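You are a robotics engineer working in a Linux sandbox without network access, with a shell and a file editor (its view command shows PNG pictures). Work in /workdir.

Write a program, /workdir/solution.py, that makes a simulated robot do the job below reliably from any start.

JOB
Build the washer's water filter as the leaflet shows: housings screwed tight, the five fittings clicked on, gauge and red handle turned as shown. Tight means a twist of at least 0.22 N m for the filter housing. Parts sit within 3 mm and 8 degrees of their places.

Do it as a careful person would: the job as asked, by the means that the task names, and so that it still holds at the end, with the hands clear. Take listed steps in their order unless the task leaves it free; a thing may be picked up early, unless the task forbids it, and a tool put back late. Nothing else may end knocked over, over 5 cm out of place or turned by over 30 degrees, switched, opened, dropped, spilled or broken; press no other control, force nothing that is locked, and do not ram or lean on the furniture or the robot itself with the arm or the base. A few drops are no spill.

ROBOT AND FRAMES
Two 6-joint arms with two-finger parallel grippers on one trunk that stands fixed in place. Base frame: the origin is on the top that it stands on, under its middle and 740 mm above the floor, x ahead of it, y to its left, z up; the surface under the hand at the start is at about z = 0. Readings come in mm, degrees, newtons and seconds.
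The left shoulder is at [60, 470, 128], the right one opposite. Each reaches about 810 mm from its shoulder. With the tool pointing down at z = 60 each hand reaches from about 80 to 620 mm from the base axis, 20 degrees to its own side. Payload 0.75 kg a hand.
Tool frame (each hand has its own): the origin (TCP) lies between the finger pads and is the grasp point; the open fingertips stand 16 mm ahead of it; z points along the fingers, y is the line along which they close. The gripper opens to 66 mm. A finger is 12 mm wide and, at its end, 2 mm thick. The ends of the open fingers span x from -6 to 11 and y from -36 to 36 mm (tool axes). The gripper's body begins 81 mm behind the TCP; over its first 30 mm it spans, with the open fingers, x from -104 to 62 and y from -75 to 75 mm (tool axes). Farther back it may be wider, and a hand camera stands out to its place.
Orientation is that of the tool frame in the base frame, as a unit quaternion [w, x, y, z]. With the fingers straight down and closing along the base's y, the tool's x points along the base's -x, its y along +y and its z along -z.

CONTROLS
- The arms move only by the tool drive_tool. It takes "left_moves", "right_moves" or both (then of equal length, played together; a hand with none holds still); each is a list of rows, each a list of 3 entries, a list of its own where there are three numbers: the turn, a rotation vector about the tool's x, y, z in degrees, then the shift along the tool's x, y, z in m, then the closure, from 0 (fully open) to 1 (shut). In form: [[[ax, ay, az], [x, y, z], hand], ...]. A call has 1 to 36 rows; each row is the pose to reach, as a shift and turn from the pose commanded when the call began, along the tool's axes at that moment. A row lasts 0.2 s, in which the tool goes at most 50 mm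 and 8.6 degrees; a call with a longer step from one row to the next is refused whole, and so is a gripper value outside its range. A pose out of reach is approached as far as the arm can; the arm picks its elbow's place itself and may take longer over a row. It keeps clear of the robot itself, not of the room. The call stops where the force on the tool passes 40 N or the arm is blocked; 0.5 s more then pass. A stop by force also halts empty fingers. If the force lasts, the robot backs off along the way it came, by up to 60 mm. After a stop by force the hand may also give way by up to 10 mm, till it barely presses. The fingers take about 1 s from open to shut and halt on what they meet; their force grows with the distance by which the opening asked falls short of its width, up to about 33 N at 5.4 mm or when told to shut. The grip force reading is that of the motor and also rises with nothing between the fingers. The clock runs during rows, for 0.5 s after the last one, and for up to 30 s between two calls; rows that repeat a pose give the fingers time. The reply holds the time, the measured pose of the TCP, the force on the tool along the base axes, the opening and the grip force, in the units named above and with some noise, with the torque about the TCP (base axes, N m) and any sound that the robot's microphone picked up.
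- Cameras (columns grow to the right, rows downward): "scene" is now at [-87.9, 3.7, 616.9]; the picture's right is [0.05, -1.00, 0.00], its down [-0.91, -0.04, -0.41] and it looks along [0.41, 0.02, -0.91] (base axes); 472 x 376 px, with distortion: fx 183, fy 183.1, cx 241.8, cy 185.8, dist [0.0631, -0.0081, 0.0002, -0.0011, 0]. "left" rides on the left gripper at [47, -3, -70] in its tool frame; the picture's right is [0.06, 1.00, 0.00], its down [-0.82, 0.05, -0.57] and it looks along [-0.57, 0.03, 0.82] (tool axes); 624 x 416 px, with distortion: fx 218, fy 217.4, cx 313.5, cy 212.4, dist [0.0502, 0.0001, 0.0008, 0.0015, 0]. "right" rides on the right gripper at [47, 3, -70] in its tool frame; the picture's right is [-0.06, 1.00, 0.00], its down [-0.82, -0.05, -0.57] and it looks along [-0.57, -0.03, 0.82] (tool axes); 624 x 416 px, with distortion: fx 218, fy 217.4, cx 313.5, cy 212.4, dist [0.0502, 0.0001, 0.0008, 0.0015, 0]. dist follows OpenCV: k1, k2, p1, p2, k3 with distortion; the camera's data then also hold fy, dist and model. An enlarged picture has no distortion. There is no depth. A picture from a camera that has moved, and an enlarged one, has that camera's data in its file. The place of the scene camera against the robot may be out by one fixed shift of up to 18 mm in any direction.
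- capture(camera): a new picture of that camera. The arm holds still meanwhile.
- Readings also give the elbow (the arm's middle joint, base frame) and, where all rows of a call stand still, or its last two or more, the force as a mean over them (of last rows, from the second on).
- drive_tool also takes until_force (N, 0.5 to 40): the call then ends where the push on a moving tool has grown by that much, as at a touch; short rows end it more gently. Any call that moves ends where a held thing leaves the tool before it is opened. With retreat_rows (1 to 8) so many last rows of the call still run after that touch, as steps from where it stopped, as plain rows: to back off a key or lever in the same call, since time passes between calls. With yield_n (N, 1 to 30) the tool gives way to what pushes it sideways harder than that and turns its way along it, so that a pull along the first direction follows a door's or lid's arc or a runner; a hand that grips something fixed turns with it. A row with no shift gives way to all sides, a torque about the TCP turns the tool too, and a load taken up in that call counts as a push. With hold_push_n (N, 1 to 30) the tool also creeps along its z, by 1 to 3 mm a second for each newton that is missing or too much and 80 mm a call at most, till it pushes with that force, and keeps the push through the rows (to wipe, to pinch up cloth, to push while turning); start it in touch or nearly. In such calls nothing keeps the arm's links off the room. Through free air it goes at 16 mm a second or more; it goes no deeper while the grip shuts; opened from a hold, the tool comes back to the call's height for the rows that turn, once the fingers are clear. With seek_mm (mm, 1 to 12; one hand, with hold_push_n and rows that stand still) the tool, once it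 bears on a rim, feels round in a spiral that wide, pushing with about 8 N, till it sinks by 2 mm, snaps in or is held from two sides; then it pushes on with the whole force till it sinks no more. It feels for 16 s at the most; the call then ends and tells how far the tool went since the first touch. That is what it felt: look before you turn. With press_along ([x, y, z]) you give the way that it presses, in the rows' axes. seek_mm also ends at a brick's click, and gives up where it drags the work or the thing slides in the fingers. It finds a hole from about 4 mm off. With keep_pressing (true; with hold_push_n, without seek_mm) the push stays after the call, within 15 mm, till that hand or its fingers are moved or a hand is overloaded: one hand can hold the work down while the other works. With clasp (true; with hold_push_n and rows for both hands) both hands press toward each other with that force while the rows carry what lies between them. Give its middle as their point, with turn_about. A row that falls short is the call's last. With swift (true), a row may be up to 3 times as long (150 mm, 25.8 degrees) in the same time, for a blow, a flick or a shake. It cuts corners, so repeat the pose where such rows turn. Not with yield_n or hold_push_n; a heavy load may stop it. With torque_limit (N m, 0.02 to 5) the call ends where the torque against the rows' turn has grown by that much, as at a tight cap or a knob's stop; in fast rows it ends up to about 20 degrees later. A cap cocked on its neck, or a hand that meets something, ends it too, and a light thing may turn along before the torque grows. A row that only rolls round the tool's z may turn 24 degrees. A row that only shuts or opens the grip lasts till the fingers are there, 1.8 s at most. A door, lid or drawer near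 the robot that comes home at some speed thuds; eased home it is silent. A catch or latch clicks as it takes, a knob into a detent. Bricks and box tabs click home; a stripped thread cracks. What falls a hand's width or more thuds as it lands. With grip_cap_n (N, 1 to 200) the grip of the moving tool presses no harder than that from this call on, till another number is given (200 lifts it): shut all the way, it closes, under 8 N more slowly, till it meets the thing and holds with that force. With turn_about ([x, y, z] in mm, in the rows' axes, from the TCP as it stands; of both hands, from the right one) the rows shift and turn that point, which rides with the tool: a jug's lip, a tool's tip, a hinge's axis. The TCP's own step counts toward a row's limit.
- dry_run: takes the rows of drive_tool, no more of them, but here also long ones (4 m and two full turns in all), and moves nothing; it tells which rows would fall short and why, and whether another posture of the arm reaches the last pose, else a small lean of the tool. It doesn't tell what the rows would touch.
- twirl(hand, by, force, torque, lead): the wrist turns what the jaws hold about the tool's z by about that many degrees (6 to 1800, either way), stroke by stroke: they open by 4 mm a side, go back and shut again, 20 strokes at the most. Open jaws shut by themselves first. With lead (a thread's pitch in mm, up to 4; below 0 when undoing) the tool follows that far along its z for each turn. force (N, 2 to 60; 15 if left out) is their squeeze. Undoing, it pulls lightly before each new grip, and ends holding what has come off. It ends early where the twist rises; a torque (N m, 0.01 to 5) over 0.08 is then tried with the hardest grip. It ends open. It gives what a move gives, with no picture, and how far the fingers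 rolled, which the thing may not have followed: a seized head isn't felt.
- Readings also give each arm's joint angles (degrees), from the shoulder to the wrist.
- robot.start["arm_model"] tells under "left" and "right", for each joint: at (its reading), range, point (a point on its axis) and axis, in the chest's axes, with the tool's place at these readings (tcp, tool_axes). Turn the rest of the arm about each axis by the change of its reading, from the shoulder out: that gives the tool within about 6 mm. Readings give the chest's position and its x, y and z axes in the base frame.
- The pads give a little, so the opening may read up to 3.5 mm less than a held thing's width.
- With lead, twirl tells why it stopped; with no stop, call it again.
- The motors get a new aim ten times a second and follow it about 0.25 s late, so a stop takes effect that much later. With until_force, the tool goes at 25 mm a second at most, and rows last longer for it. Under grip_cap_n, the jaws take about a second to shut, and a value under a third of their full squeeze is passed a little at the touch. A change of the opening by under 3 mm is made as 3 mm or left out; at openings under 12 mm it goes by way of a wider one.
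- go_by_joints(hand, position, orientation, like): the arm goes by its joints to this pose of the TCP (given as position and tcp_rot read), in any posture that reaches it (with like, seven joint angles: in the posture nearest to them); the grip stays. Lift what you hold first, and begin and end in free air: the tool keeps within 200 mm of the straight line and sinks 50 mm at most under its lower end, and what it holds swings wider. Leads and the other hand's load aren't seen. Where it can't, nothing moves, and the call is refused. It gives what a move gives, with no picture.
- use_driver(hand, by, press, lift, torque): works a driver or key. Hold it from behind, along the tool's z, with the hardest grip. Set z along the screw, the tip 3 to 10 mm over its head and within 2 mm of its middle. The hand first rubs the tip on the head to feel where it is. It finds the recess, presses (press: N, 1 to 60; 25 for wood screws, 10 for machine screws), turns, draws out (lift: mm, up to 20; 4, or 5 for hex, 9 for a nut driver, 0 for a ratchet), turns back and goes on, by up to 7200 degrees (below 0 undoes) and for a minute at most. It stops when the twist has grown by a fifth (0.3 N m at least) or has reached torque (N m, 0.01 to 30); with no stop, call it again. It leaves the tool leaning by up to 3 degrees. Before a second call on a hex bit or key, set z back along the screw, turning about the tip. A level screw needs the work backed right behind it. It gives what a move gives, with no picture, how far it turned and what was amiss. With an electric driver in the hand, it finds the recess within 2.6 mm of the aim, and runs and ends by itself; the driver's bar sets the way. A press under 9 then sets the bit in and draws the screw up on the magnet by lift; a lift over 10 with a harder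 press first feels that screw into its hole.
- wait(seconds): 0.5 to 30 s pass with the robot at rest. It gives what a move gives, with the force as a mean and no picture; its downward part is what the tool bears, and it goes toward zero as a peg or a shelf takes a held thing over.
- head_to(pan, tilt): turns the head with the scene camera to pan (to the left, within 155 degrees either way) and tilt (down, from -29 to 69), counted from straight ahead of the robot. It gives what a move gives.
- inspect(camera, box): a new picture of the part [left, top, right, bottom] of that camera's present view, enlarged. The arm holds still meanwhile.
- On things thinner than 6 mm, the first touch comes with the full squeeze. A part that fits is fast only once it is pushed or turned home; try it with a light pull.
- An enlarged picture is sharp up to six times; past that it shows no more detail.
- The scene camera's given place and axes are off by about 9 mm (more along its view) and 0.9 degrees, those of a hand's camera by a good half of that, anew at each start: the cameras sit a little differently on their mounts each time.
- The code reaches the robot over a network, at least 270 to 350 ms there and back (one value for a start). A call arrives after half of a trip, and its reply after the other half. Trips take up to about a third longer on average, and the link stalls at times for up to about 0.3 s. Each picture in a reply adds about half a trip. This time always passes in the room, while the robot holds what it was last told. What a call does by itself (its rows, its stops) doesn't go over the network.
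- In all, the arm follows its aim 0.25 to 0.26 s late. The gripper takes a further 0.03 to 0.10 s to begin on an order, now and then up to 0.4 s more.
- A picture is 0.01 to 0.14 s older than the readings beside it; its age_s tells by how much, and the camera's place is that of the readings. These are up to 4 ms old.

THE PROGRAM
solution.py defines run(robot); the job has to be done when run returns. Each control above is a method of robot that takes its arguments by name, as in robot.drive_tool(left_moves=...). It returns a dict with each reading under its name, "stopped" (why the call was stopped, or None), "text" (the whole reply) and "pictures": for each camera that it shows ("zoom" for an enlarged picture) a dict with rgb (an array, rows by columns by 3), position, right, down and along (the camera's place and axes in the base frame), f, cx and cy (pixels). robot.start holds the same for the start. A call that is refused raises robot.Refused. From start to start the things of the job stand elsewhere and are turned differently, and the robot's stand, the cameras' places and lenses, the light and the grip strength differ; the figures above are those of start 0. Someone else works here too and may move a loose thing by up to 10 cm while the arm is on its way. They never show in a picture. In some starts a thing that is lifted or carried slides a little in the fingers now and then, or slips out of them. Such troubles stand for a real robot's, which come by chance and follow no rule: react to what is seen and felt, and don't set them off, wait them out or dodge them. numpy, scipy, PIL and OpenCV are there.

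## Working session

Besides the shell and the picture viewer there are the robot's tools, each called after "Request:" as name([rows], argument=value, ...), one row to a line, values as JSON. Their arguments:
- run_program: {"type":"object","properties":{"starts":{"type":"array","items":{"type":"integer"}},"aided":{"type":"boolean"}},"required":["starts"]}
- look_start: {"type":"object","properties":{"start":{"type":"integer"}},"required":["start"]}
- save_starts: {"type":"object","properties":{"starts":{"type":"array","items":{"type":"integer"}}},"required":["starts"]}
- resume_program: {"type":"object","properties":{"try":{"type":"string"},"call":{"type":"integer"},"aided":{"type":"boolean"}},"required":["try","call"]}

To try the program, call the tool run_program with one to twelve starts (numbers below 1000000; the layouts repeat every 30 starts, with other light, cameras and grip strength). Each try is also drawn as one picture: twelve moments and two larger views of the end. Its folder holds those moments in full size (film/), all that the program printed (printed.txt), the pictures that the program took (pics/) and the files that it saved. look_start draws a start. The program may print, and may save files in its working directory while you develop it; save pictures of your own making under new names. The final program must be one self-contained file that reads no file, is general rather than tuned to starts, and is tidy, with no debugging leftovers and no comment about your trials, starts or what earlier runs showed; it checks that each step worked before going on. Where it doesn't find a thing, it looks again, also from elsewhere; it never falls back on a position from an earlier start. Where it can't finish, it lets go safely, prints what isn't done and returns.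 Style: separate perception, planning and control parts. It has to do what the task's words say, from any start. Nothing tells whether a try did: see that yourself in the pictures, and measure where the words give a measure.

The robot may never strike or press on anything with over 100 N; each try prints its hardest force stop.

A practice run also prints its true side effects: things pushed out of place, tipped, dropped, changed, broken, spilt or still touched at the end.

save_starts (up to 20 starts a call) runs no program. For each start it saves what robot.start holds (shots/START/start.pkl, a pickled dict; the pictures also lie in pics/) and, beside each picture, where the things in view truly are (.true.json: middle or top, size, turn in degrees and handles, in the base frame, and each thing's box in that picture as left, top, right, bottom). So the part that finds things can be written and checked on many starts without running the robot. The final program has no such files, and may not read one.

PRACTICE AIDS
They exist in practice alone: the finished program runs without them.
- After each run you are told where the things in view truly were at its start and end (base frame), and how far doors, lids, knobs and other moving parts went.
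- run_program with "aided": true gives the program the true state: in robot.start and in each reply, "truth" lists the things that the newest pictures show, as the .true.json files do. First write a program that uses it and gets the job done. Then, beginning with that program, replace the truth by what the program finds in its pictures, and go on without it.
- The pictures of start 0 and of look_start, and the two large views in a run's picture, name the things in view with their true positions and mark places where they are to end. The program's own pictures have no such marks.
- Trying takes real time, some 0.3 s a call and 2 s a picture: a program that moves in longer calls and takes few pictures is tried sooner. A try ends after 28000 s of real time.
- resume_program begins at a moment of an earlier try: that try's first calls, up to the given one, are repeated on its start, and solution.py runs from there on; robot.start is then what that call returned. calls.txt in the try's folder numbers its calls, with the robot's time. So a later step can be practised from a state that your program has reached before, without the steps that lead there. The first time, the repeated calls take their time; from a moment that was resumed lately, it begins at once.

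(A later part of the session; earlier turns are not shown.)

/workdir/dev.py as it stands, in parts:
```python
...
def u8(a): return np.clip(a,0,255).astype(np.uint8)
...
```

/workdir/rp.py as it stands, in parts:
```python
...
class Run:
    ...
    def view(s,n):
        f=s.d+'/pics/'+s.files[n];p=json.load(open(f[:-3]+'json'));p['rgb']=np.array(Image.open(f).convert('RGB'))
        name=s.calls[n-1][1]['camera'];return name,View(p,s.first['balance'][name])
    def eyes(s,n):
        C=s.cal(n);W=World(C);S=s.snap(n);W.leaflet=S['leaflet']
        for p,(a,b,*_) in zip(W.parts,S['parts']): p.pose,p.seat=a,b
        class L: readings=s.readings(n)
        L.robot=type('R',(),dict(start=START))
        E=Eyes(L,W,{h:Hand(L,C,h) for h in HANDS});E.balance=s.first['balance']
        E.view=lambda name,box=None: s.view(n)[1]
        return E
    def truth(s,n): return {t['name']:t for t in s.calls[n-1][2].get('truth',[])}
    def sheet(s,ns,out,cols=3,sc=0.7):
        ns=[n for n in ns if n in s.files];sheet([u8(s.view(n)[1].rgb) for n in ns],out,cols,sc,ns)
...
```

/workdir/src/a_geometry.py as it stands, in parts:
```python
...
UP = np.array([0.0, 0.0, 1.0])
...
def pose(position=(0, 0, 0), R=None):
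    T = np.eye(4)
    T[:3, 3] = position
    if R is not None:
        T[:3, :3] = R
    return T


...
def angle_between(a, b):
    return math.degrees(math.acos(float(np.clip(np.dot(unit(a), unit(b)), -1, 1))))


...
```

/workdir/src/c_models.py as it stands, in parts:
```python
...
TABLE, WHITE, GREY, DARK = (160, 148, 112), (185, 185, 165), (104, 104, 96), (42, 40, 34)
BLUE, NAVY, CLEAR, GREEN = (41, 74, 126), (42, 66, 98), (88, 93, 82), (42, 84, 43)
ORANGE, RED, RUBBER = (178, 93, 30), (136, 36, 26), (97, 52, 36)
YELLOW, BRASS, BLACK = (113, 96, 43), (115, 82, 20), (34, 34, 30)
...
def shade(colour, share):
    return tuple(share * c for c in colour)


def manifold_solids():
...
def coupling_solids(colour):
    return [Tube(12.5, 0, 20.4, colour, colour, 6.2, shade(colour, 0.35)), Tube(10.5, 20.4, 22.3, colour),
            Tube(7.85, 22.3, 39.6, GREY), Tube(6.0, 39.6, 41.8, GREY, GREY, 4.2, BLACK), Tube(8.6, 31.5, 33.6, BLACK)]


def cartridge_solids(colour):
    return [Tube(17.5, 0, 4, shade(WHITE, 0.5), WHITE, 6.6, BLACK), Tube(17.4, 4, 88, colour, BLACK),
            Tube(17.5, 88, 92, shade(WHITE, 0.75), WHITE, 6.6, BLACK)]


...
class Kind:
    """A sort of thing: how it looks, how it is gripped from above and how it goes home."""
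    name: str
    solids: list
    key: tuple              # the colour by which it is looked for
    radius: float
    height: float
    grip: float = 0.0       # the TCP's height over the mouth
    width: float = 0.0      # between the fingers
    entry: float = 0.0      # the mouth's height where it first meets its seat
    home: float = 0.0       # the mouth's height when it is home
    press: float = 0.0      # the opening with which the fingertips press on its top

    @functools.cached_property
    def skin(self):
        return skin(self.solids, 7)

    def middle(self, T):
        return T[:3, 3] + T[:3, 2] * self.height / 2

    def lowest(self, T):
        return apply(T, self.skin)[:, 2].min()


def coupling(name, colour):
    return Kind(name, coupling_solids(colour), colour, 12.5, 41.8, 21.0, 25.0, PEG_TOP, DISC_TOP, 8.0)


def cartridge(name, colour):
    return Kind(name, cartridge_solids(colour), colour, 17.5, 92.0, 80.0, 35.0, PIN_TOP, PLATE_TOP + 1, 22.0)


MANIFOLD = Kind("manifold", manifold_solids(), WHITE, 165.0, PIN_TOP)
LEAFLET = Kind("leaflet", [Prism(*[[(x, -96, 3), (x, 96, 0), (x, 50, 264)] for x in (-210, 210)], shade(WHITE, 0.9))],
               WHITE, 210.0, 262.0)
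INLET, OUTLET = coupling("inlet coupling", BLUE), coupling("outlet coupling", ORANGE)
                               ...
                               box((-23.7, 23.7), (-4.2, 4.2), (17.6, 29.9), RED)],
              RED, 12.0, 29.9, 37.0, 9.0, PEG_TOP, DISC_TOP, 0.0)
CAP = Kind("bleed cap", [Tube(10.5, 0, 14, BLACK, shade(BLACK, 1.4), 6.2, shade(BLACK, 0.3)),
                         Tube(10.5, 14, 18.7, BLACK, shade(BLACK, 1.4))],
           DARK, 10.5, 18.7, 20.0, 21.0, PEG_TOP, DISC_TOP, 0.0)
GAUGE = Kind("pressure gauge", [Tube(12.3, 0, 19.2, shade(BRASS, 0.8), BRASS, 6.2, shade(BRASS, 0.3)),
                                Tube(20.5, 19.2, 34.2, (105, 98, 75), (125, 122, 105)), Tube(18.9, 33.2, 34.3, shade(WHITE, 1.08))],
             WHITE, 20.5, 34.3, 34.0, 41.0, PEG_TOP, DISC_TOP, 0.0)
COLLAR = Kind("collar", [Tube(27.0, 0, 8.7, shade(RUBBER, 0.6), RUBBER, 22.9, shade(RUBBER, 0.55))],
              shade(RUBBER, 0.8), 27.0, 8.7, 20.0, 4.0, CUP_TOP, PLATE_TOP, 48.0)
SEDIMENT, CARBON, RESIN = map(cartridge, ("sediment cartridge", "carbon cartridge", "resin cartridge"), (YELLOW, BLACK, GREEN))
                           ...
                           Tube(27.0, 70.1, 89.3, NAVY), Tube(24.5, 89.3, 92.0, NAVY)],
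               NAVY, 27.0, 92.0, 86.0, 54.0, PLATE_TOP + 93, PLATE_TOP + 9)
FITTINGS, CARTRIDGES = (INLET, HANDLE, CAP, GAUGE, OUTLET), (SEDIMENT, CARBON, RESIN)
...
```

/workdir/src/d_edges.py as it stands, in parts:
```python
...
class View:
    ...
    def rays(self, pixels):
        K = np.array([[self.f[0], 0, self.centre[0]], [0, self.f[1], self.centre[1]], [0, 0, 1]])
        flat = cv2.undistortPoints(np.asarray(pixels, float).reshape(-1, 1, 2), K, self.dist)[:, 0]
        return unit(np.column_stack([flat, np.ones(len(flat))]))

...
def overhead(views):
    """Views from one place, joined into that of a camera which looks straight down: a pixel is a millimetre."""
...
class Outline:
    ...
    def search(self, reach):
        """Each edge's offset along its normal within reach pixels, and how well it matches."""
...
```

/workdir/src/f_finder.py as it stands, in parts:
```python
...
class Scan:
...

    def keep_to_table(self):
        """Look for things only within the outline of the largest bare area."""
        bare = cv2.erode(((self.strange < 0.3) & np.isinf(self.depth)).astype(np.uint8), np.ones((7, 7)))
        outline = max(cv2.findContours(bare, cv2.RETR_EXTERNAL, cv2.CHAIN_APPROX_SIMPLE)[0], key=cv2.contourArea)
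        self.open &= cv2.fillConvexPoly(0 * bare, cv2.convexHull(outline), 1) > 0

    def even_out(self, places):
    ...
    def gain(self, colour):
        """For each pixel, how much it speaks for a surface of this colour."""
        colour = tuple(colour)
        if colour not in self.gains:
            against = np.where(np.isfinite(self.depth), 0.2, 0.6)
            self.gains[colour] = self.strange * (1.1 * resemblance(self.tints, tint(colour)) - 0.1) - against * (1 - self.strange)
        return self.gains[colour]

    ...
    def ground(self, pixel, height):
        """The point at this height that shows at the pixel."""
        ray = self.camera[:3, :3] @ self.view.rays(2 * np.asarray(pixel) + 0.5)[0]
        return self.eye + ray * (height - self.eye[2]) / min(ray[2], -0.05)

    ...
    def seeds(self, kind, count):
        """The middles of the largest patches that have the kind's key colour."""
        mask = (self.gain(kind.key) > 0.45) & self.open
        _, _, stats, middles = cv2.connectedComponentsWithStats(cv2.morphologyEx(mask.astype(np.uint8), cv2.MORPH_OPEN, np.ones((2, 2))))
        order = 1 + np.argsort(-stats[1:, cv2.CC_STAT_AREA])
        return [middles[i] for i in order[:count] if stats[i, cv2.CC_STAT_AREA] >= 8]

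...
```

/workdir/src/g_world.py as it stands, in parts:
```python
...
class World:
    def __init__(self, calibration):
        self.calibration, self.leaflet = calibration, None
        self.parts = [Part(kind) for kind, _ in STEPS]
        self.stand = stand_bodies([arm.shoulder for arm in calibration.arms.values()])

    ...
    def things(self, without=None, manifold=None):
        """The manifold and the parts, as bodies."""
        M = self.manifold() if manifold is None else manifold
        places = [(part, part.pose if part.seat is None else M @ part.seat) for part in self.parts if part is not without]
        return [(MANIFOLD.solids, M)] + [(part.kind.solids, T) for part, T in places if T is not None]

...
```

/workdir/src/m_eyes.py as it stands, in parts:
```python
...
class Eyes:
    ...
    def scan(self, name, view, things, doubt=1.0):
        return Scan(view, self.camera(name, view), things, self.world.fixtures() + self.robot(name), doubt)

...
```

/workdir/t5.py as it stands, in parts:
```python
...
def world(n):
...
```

```bash
cd /workdir; cat > t7.py <<'E'
from rp import *
R=Run('017_start0')
for n in [332,334,337,339,344,363,365,368,370]:
    E=R.eyes(n);name,v=R.view(n);t=R.truth(n).get('pressure gauge')
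    s=E.scan(name,v,E.world.things());s.keep_to_table()
    for lean in (False,True):
        t0=time.time();fs=s.search(GAUGE,E.world.floor,3,lean)
        print(n,lean,round(time.time()-t0,1),[(GAUGE.middle(f.pose).round().tolist(),round(angle_between(f.pose[:3,2],UP)),round(f.area),round(float(f.share),2),round(f.score,2)) for f in fs[:2]],t and (t['centre'],t['tilt']))
E
python3 t7.py
```

```text
332 False 0.0 [] ([287.0, -45.0, 18.0], 68)
332 True 0.0 [] ([287.0, -45.0, 18.0], 68)
334 False 0.0 [] ([287.0, -45.0, 18.0], 68)
334 True 0.0 [] ([287.0, -45.0, 18.0], 68)
337 False 0.0 [] ([287.0, -45.0, 18.0], 68)
337 True 0.0 [] ([287.0, -45.0, 18.0], 68)
339 False 0.0 [] ([287.0, -45.0, 18.0], 68)
339 True 0.0 [] ([287.0, -45.0, 18.0], 68)
344 False 0.0 [] ([287.0, -45.0, 18.0], 68)
344 True 0.0 [] ([287.0, -45.0, 18.0], 68)
363 False 0.0 [] ([287.0, -45.0, 18.0], 68)
363 True 0.0 [] ([287.0, -45.0, 18.0], 68)
365 False 0.0 [] ([287.0, -45.0, 18.0], 68)
365 True 0.0 [] ([287.0, -45.0, 18.0], 68)
368 False 0.0 [] ([287.0, -45.0, 18.0], 68)
368 True 0.0 [] ([287.0, -45.0, 18.0], 68)
370 False 0.0 [] ([287.0, -45.0, 18.0], 68)
370 True 0.0 [] ([287.0, -45.0, 18.0], 68)
```

```bash
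cd /workdir; cat > t7.py <<'E'
from rp import *
R=Run('017_start0');ims=[]
for n in [334,339,363]:
    E=R.eyes(n);name,v=R.view(n);t=R.truth(n).get('pressure gauge')
    s=E.scan(name,v,E.world.things());s.keep_to_table()
    ims+=[u8(v.rgb),cv2.resize(u8(np.stack([s.strange*255,s.open*120,np.clip(s.gain(GAUGE.key),0,1)*255],-1)),None,fx=2,fy=2)]
sheet(ims,'v/a.png',2)
E
python3 t7.py
```

```text
(no output)
```

View /workdir/v/a.png

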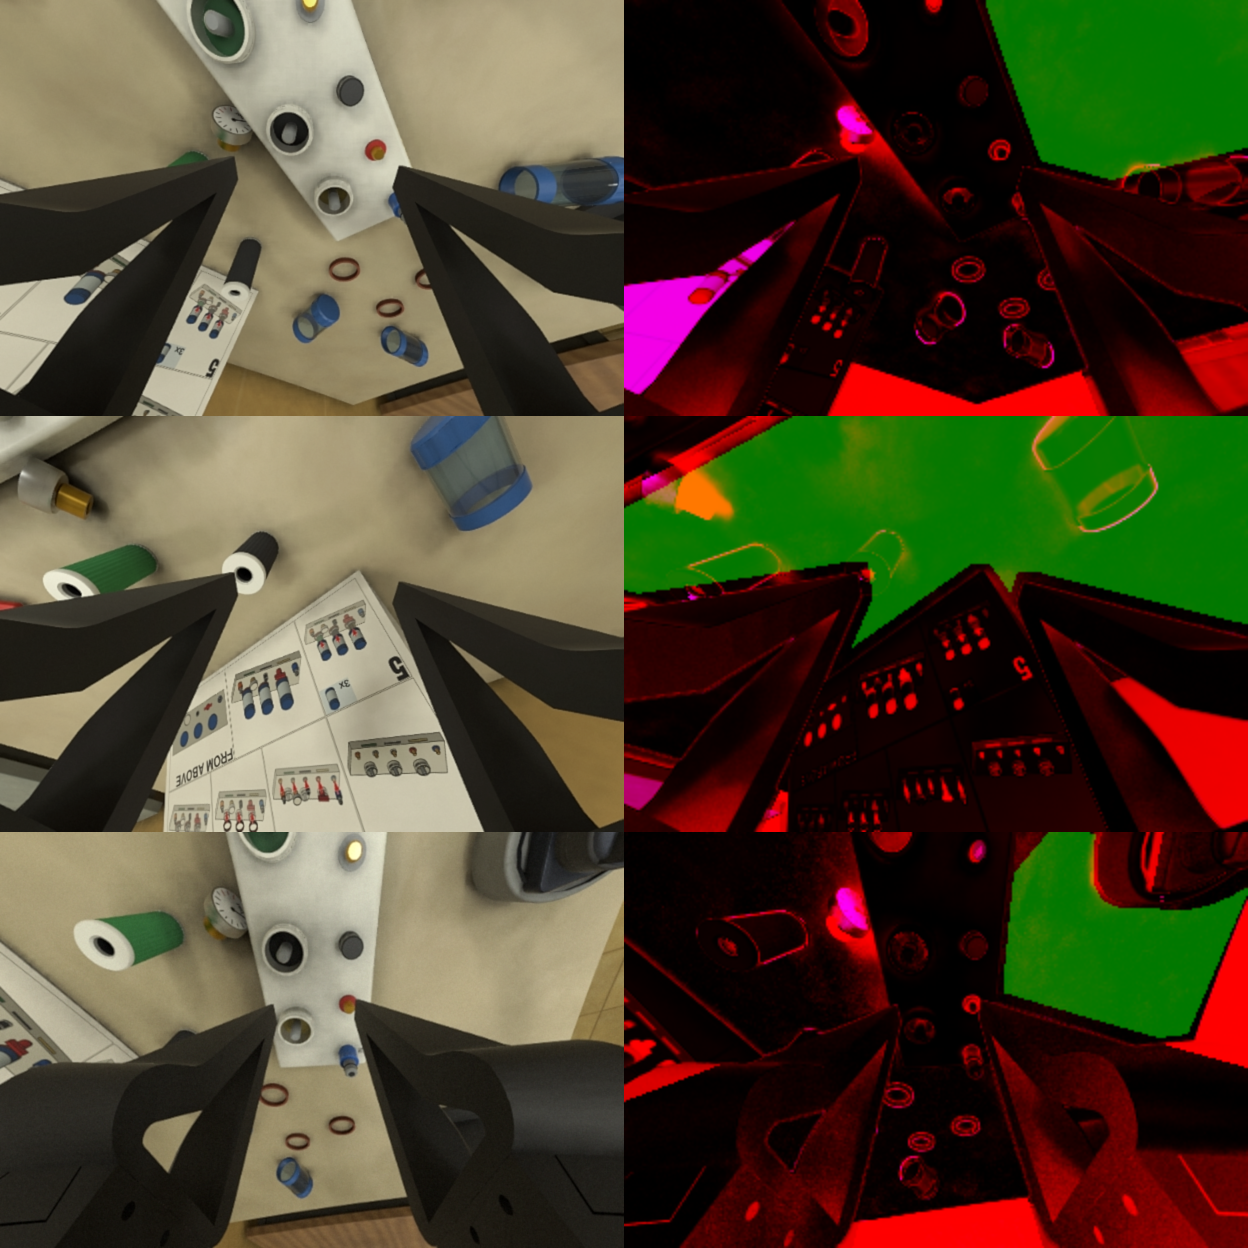

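```bash
cd /workdir; python3 - <<'E'
def sub(f,a,b):
    s=open('src/'+f).read(); assert s.count(a)==1,(f,a,s.count(a)); open('src/'+f,'w').write(s.replace(a,b))
sub('f_finder.py','''    def keep_to_table(self):
        """Look for things only within the outline of the largest bare area."""
        bare = cv2.erode(((self.strange < 0.3) & np.isinf(self.depth)).astype(np.uint8), np.ones((7, 7)))
        outline = max(cv2.findContours(bare, cv2.RETR_EXTERNAL, cv2.CHAIN_APPROX_SIMPLE)[0], key=cv2.contourArea)
        self.open &= cv2.fillConvexPoly(0 * bare, cv2.convexHull(outline), 1) > 0
''','''    def table_edges(self):
        """Lines on the table's plane that enclose the largest bare area."""
        bare = cv2.erode(((self.strange < 0.3) & np.isinf(self.depth)).astype(np.uint8), np.ones((7, 7)))
        outline = max(cv2.findContours(bare, cv2.RETR_EXTERNAL, cv2.CHAIN_APPROX_SIMPLE)[0], key=cv2.contourArea)
        corners = cv2.approxPolyDP(cv2.convexHull(outline), 2, True)[:, 0]
        return ConvexHull([self.ground(corner, 0.0)[:2] for corner in corners]).equations

    def keep_within(self, edges):
        spots = self.eye[:2] + self.rays[..., :2] * (20 - self.eye[2]) / np.minimum(self.rays[..., 2:], -0.05)
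        self.open &= (spots @ edges[:, :2].T + edges[:, 2]).max(-1) < 0
''')
sub('f_finder.py','''        """The middles of the largest patches that have the kind's key colour."""
        mask = (self.gain(kind.key) > 0.45) & self.open
''','''        """The middles of the largest patches that have one of the kind's key colours."""
        mask = (np.max([self.gain(colour) for colour in kind.keys], 0) > 0.45) & self.open
''')
s=open('src/c_models.py').read()
s=s.replace("key: tuple              # the colour by which it is looked for","keys: list              # the colours by which it is looked for")
s=s.replace("coupling_solids(colour), colour,","coupling_solids(colour), [colour],").replace("cartridge_solids(colour), colour,","cartridge_solids(colour), [colour],")
s=s.replace("manifold_solids(), WHITE,","manifold_solids(), [WHITE],").replace("               WHITE, 210.0","               [WHITE], 210.0").replace("              RED, 12.0","              [RED], 12.0").replace("           DARK, 10.5","           [DARK], 10.5").replace("             WHITE, 20.5","             [WHITE, BRASS], 20.5").replace("              shade(RUBBER, 0.8), 27.0","              [shade(RUBBER, 0.8)], 27.0").replace("               NAVY, 27.0","               [NAVY], 27.0")
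open('src/c_models.py','w').write(s)
sub('g_world.py','self.calibration, self.leaflet = calibration, None','self.calibration, self.leaflet, self.table = calibration, None, None')
E
grep -n "\.key\b" src/*.py t4.py; cat > t7.py <<'E'
from rp import *
R=Run('017_start0')
E=R.eyes(45+3);T=overhead([R.view(n)[1] for n in range(9,18)]);s=E.scan('scene',T,E.world.things());edges=s.table_edges();print(edges)
for n in [332,334,337,339,344,363,365,368,370]:
    E=R.eyes(n);name,v=R.view(n);t=R.truth(n).get('pressure gauge')
    s=E.scan(name,v,E.world.things());s.keep_within(edges)
    for lean in (False,True):
        t0=time.time();fs=s.search(GAUGE,E.world.floor,3,lean)
        print(n,lean,round(time.time()-t0,1),[(GAUGE.middle(f.pose).round().tolist(),round(angle_between(f.pose[:3,2],UP)),round(f.area),round(float(f.share),2),round(f.score,2)) for f in fs[:2]],t and (t['centre'],t['tilt']))
E
python3 t7.py
```

```text
[[  -1.      0.    -70.03]
 [  -0.38   -0.92 -388.9 ]
 [  -0.19   -0.98 -454.52]
 [   1.     -0.01 -760.51]
 [   0.88   -0.47 -582.95]
 [   0.02    1.   -665.25]
 [  -0.68    0.73 -335.26]]
332 False 0.4 [([293.0, -46.0, 21.0], 70, 591, 0.41, 0.56), ([293.0, -46.0, 21.0], 70, 589, 0.41, 0.56)] ([287.0, -45.0, 18.0], 68)
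332 True 0.9 [([295.0, -48.0, 19.0], 72, 605, 0.41, 0.57), ([295.0, -48.0, 19.0], 72, 607, 0.41, 0.57)] ([287.0, -45.0, 18.0], 68)
334 False 0.6 [([293.0, -47.0, 18.0], 69, 761, 0.44, 0.64), ([293.0, -47.0, 18.0], 70, 760, 0.44, 0.64)] ([287.0, -45.0, 18.0], 68)
334 True 1.3 [([294.0, -47.0, 17.0], 70, 757, 0.43, 0.65), ([294.0, -47.0, 17.0], 69, 754, 0.43, 0.65)] ([287.0, -45.0, 18.0], 68)
337 False 0.4 [([293.0, -48.0, 17.0], 69, 473, 0.42, 0.66), ([272.0, -49.0, 17.0], 65, 702, 0.47, 0.34)] ([287.0, -45.0, 18.0], 68)
337 True 0.9 [([282.0, -46.0, 21.0], 25, 577, 0.41, 0.42), ([281.0, -45.0, 20.0], 39, 612, 0.44, 0.33)] ([287.0, -45.0, 18.0], 68)
339 False 1.4 [([295.0, -42.0, 20.0], 64, 768, 0.29, 0.3), ([296.0, -41.0, 21.0], 64, 762, 0.29, 0.3)] ([287.0, -45.0, 18.0], 68)
339 True 2.7 [([296.0, -40.0, 22.0], 64, 752, 0.28, 0.29), ([296.0, -41.0, 21.0], 64, 755, 0.28, 0.27)] ([287.0, -45.0, 18.0], 68)
344 False 0.1 [] ([287.0, -45.0, 18.0], 68)
344 True 0.2 [([309.0, -31.0, 31.0], 131, 81, 0.07, 0.48)] ([287.0, -45.0, 18.0], 68)
363 False 0.7 [([293.0, -49.0, 18.0], 70, 844, 0.42, 0.59), ([293.0, -49.0, 18.0], 70, 841, 0.42, 0.59)] ([287.0, -45.0, 18.0], 68)
363 True 1.3 [([293.0, -49.0, 18.0], 70, 847, 0.43, 0.61), ([293.0, -49.0, 18.0], 70, 847, 0.42, 0.61)] ([287.0, -45.0, 18.0], 68)
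365 False 0.4 [([291.0, -48.0, 20.0], 68, 522, 0.39, 0.58), ([291.0, -48.0, 19.0], 68, 523, 0.39, 0.58)] ([287.0, -45.0, 18.0], 68)
365 True 0.7 [([292.0, -49.0, 19.0], 69, 522, 0.38, 0.59), ([292.0, -49.0, 19.0], 69, 521, 0.38, 0.59)] ([287.0, -45.0, 18.0], 68)
368 False 0.4 [([292.0, -49.0, 19.0], 69, 535, 0.36, 0.55), ([268.0, -52.0, 17.0], 67, 706, 0.44, 0.25)] ([287.0, -45.0, 18.0], 68)
368 True 0.8 [([276.0, -46.0, 20.0], 54, 743, 0.4, 0.24), ([272.0, -48.0, 23.0], 56, 724, 0.37, 0.21)] ([287.0, -45.0, 18.0], 68)
370 False 0.4 [([296.0, -52.0, 21.0], 90, 325, 0.23, 0.22), ([291.0, -51.0, 18.0], 63, 379, 0.36, 0.0)] ([287.0, -45.0, 18.0], 68)
370 True 0.8 [([295.0, -51.0, 18.0], 75, 374, 0.27, 0.0), ([294.0, -54.0, 19.0], 70, 365, 0.36, 0.0)] ([287.0, -45.0, 18.0], 68)
```

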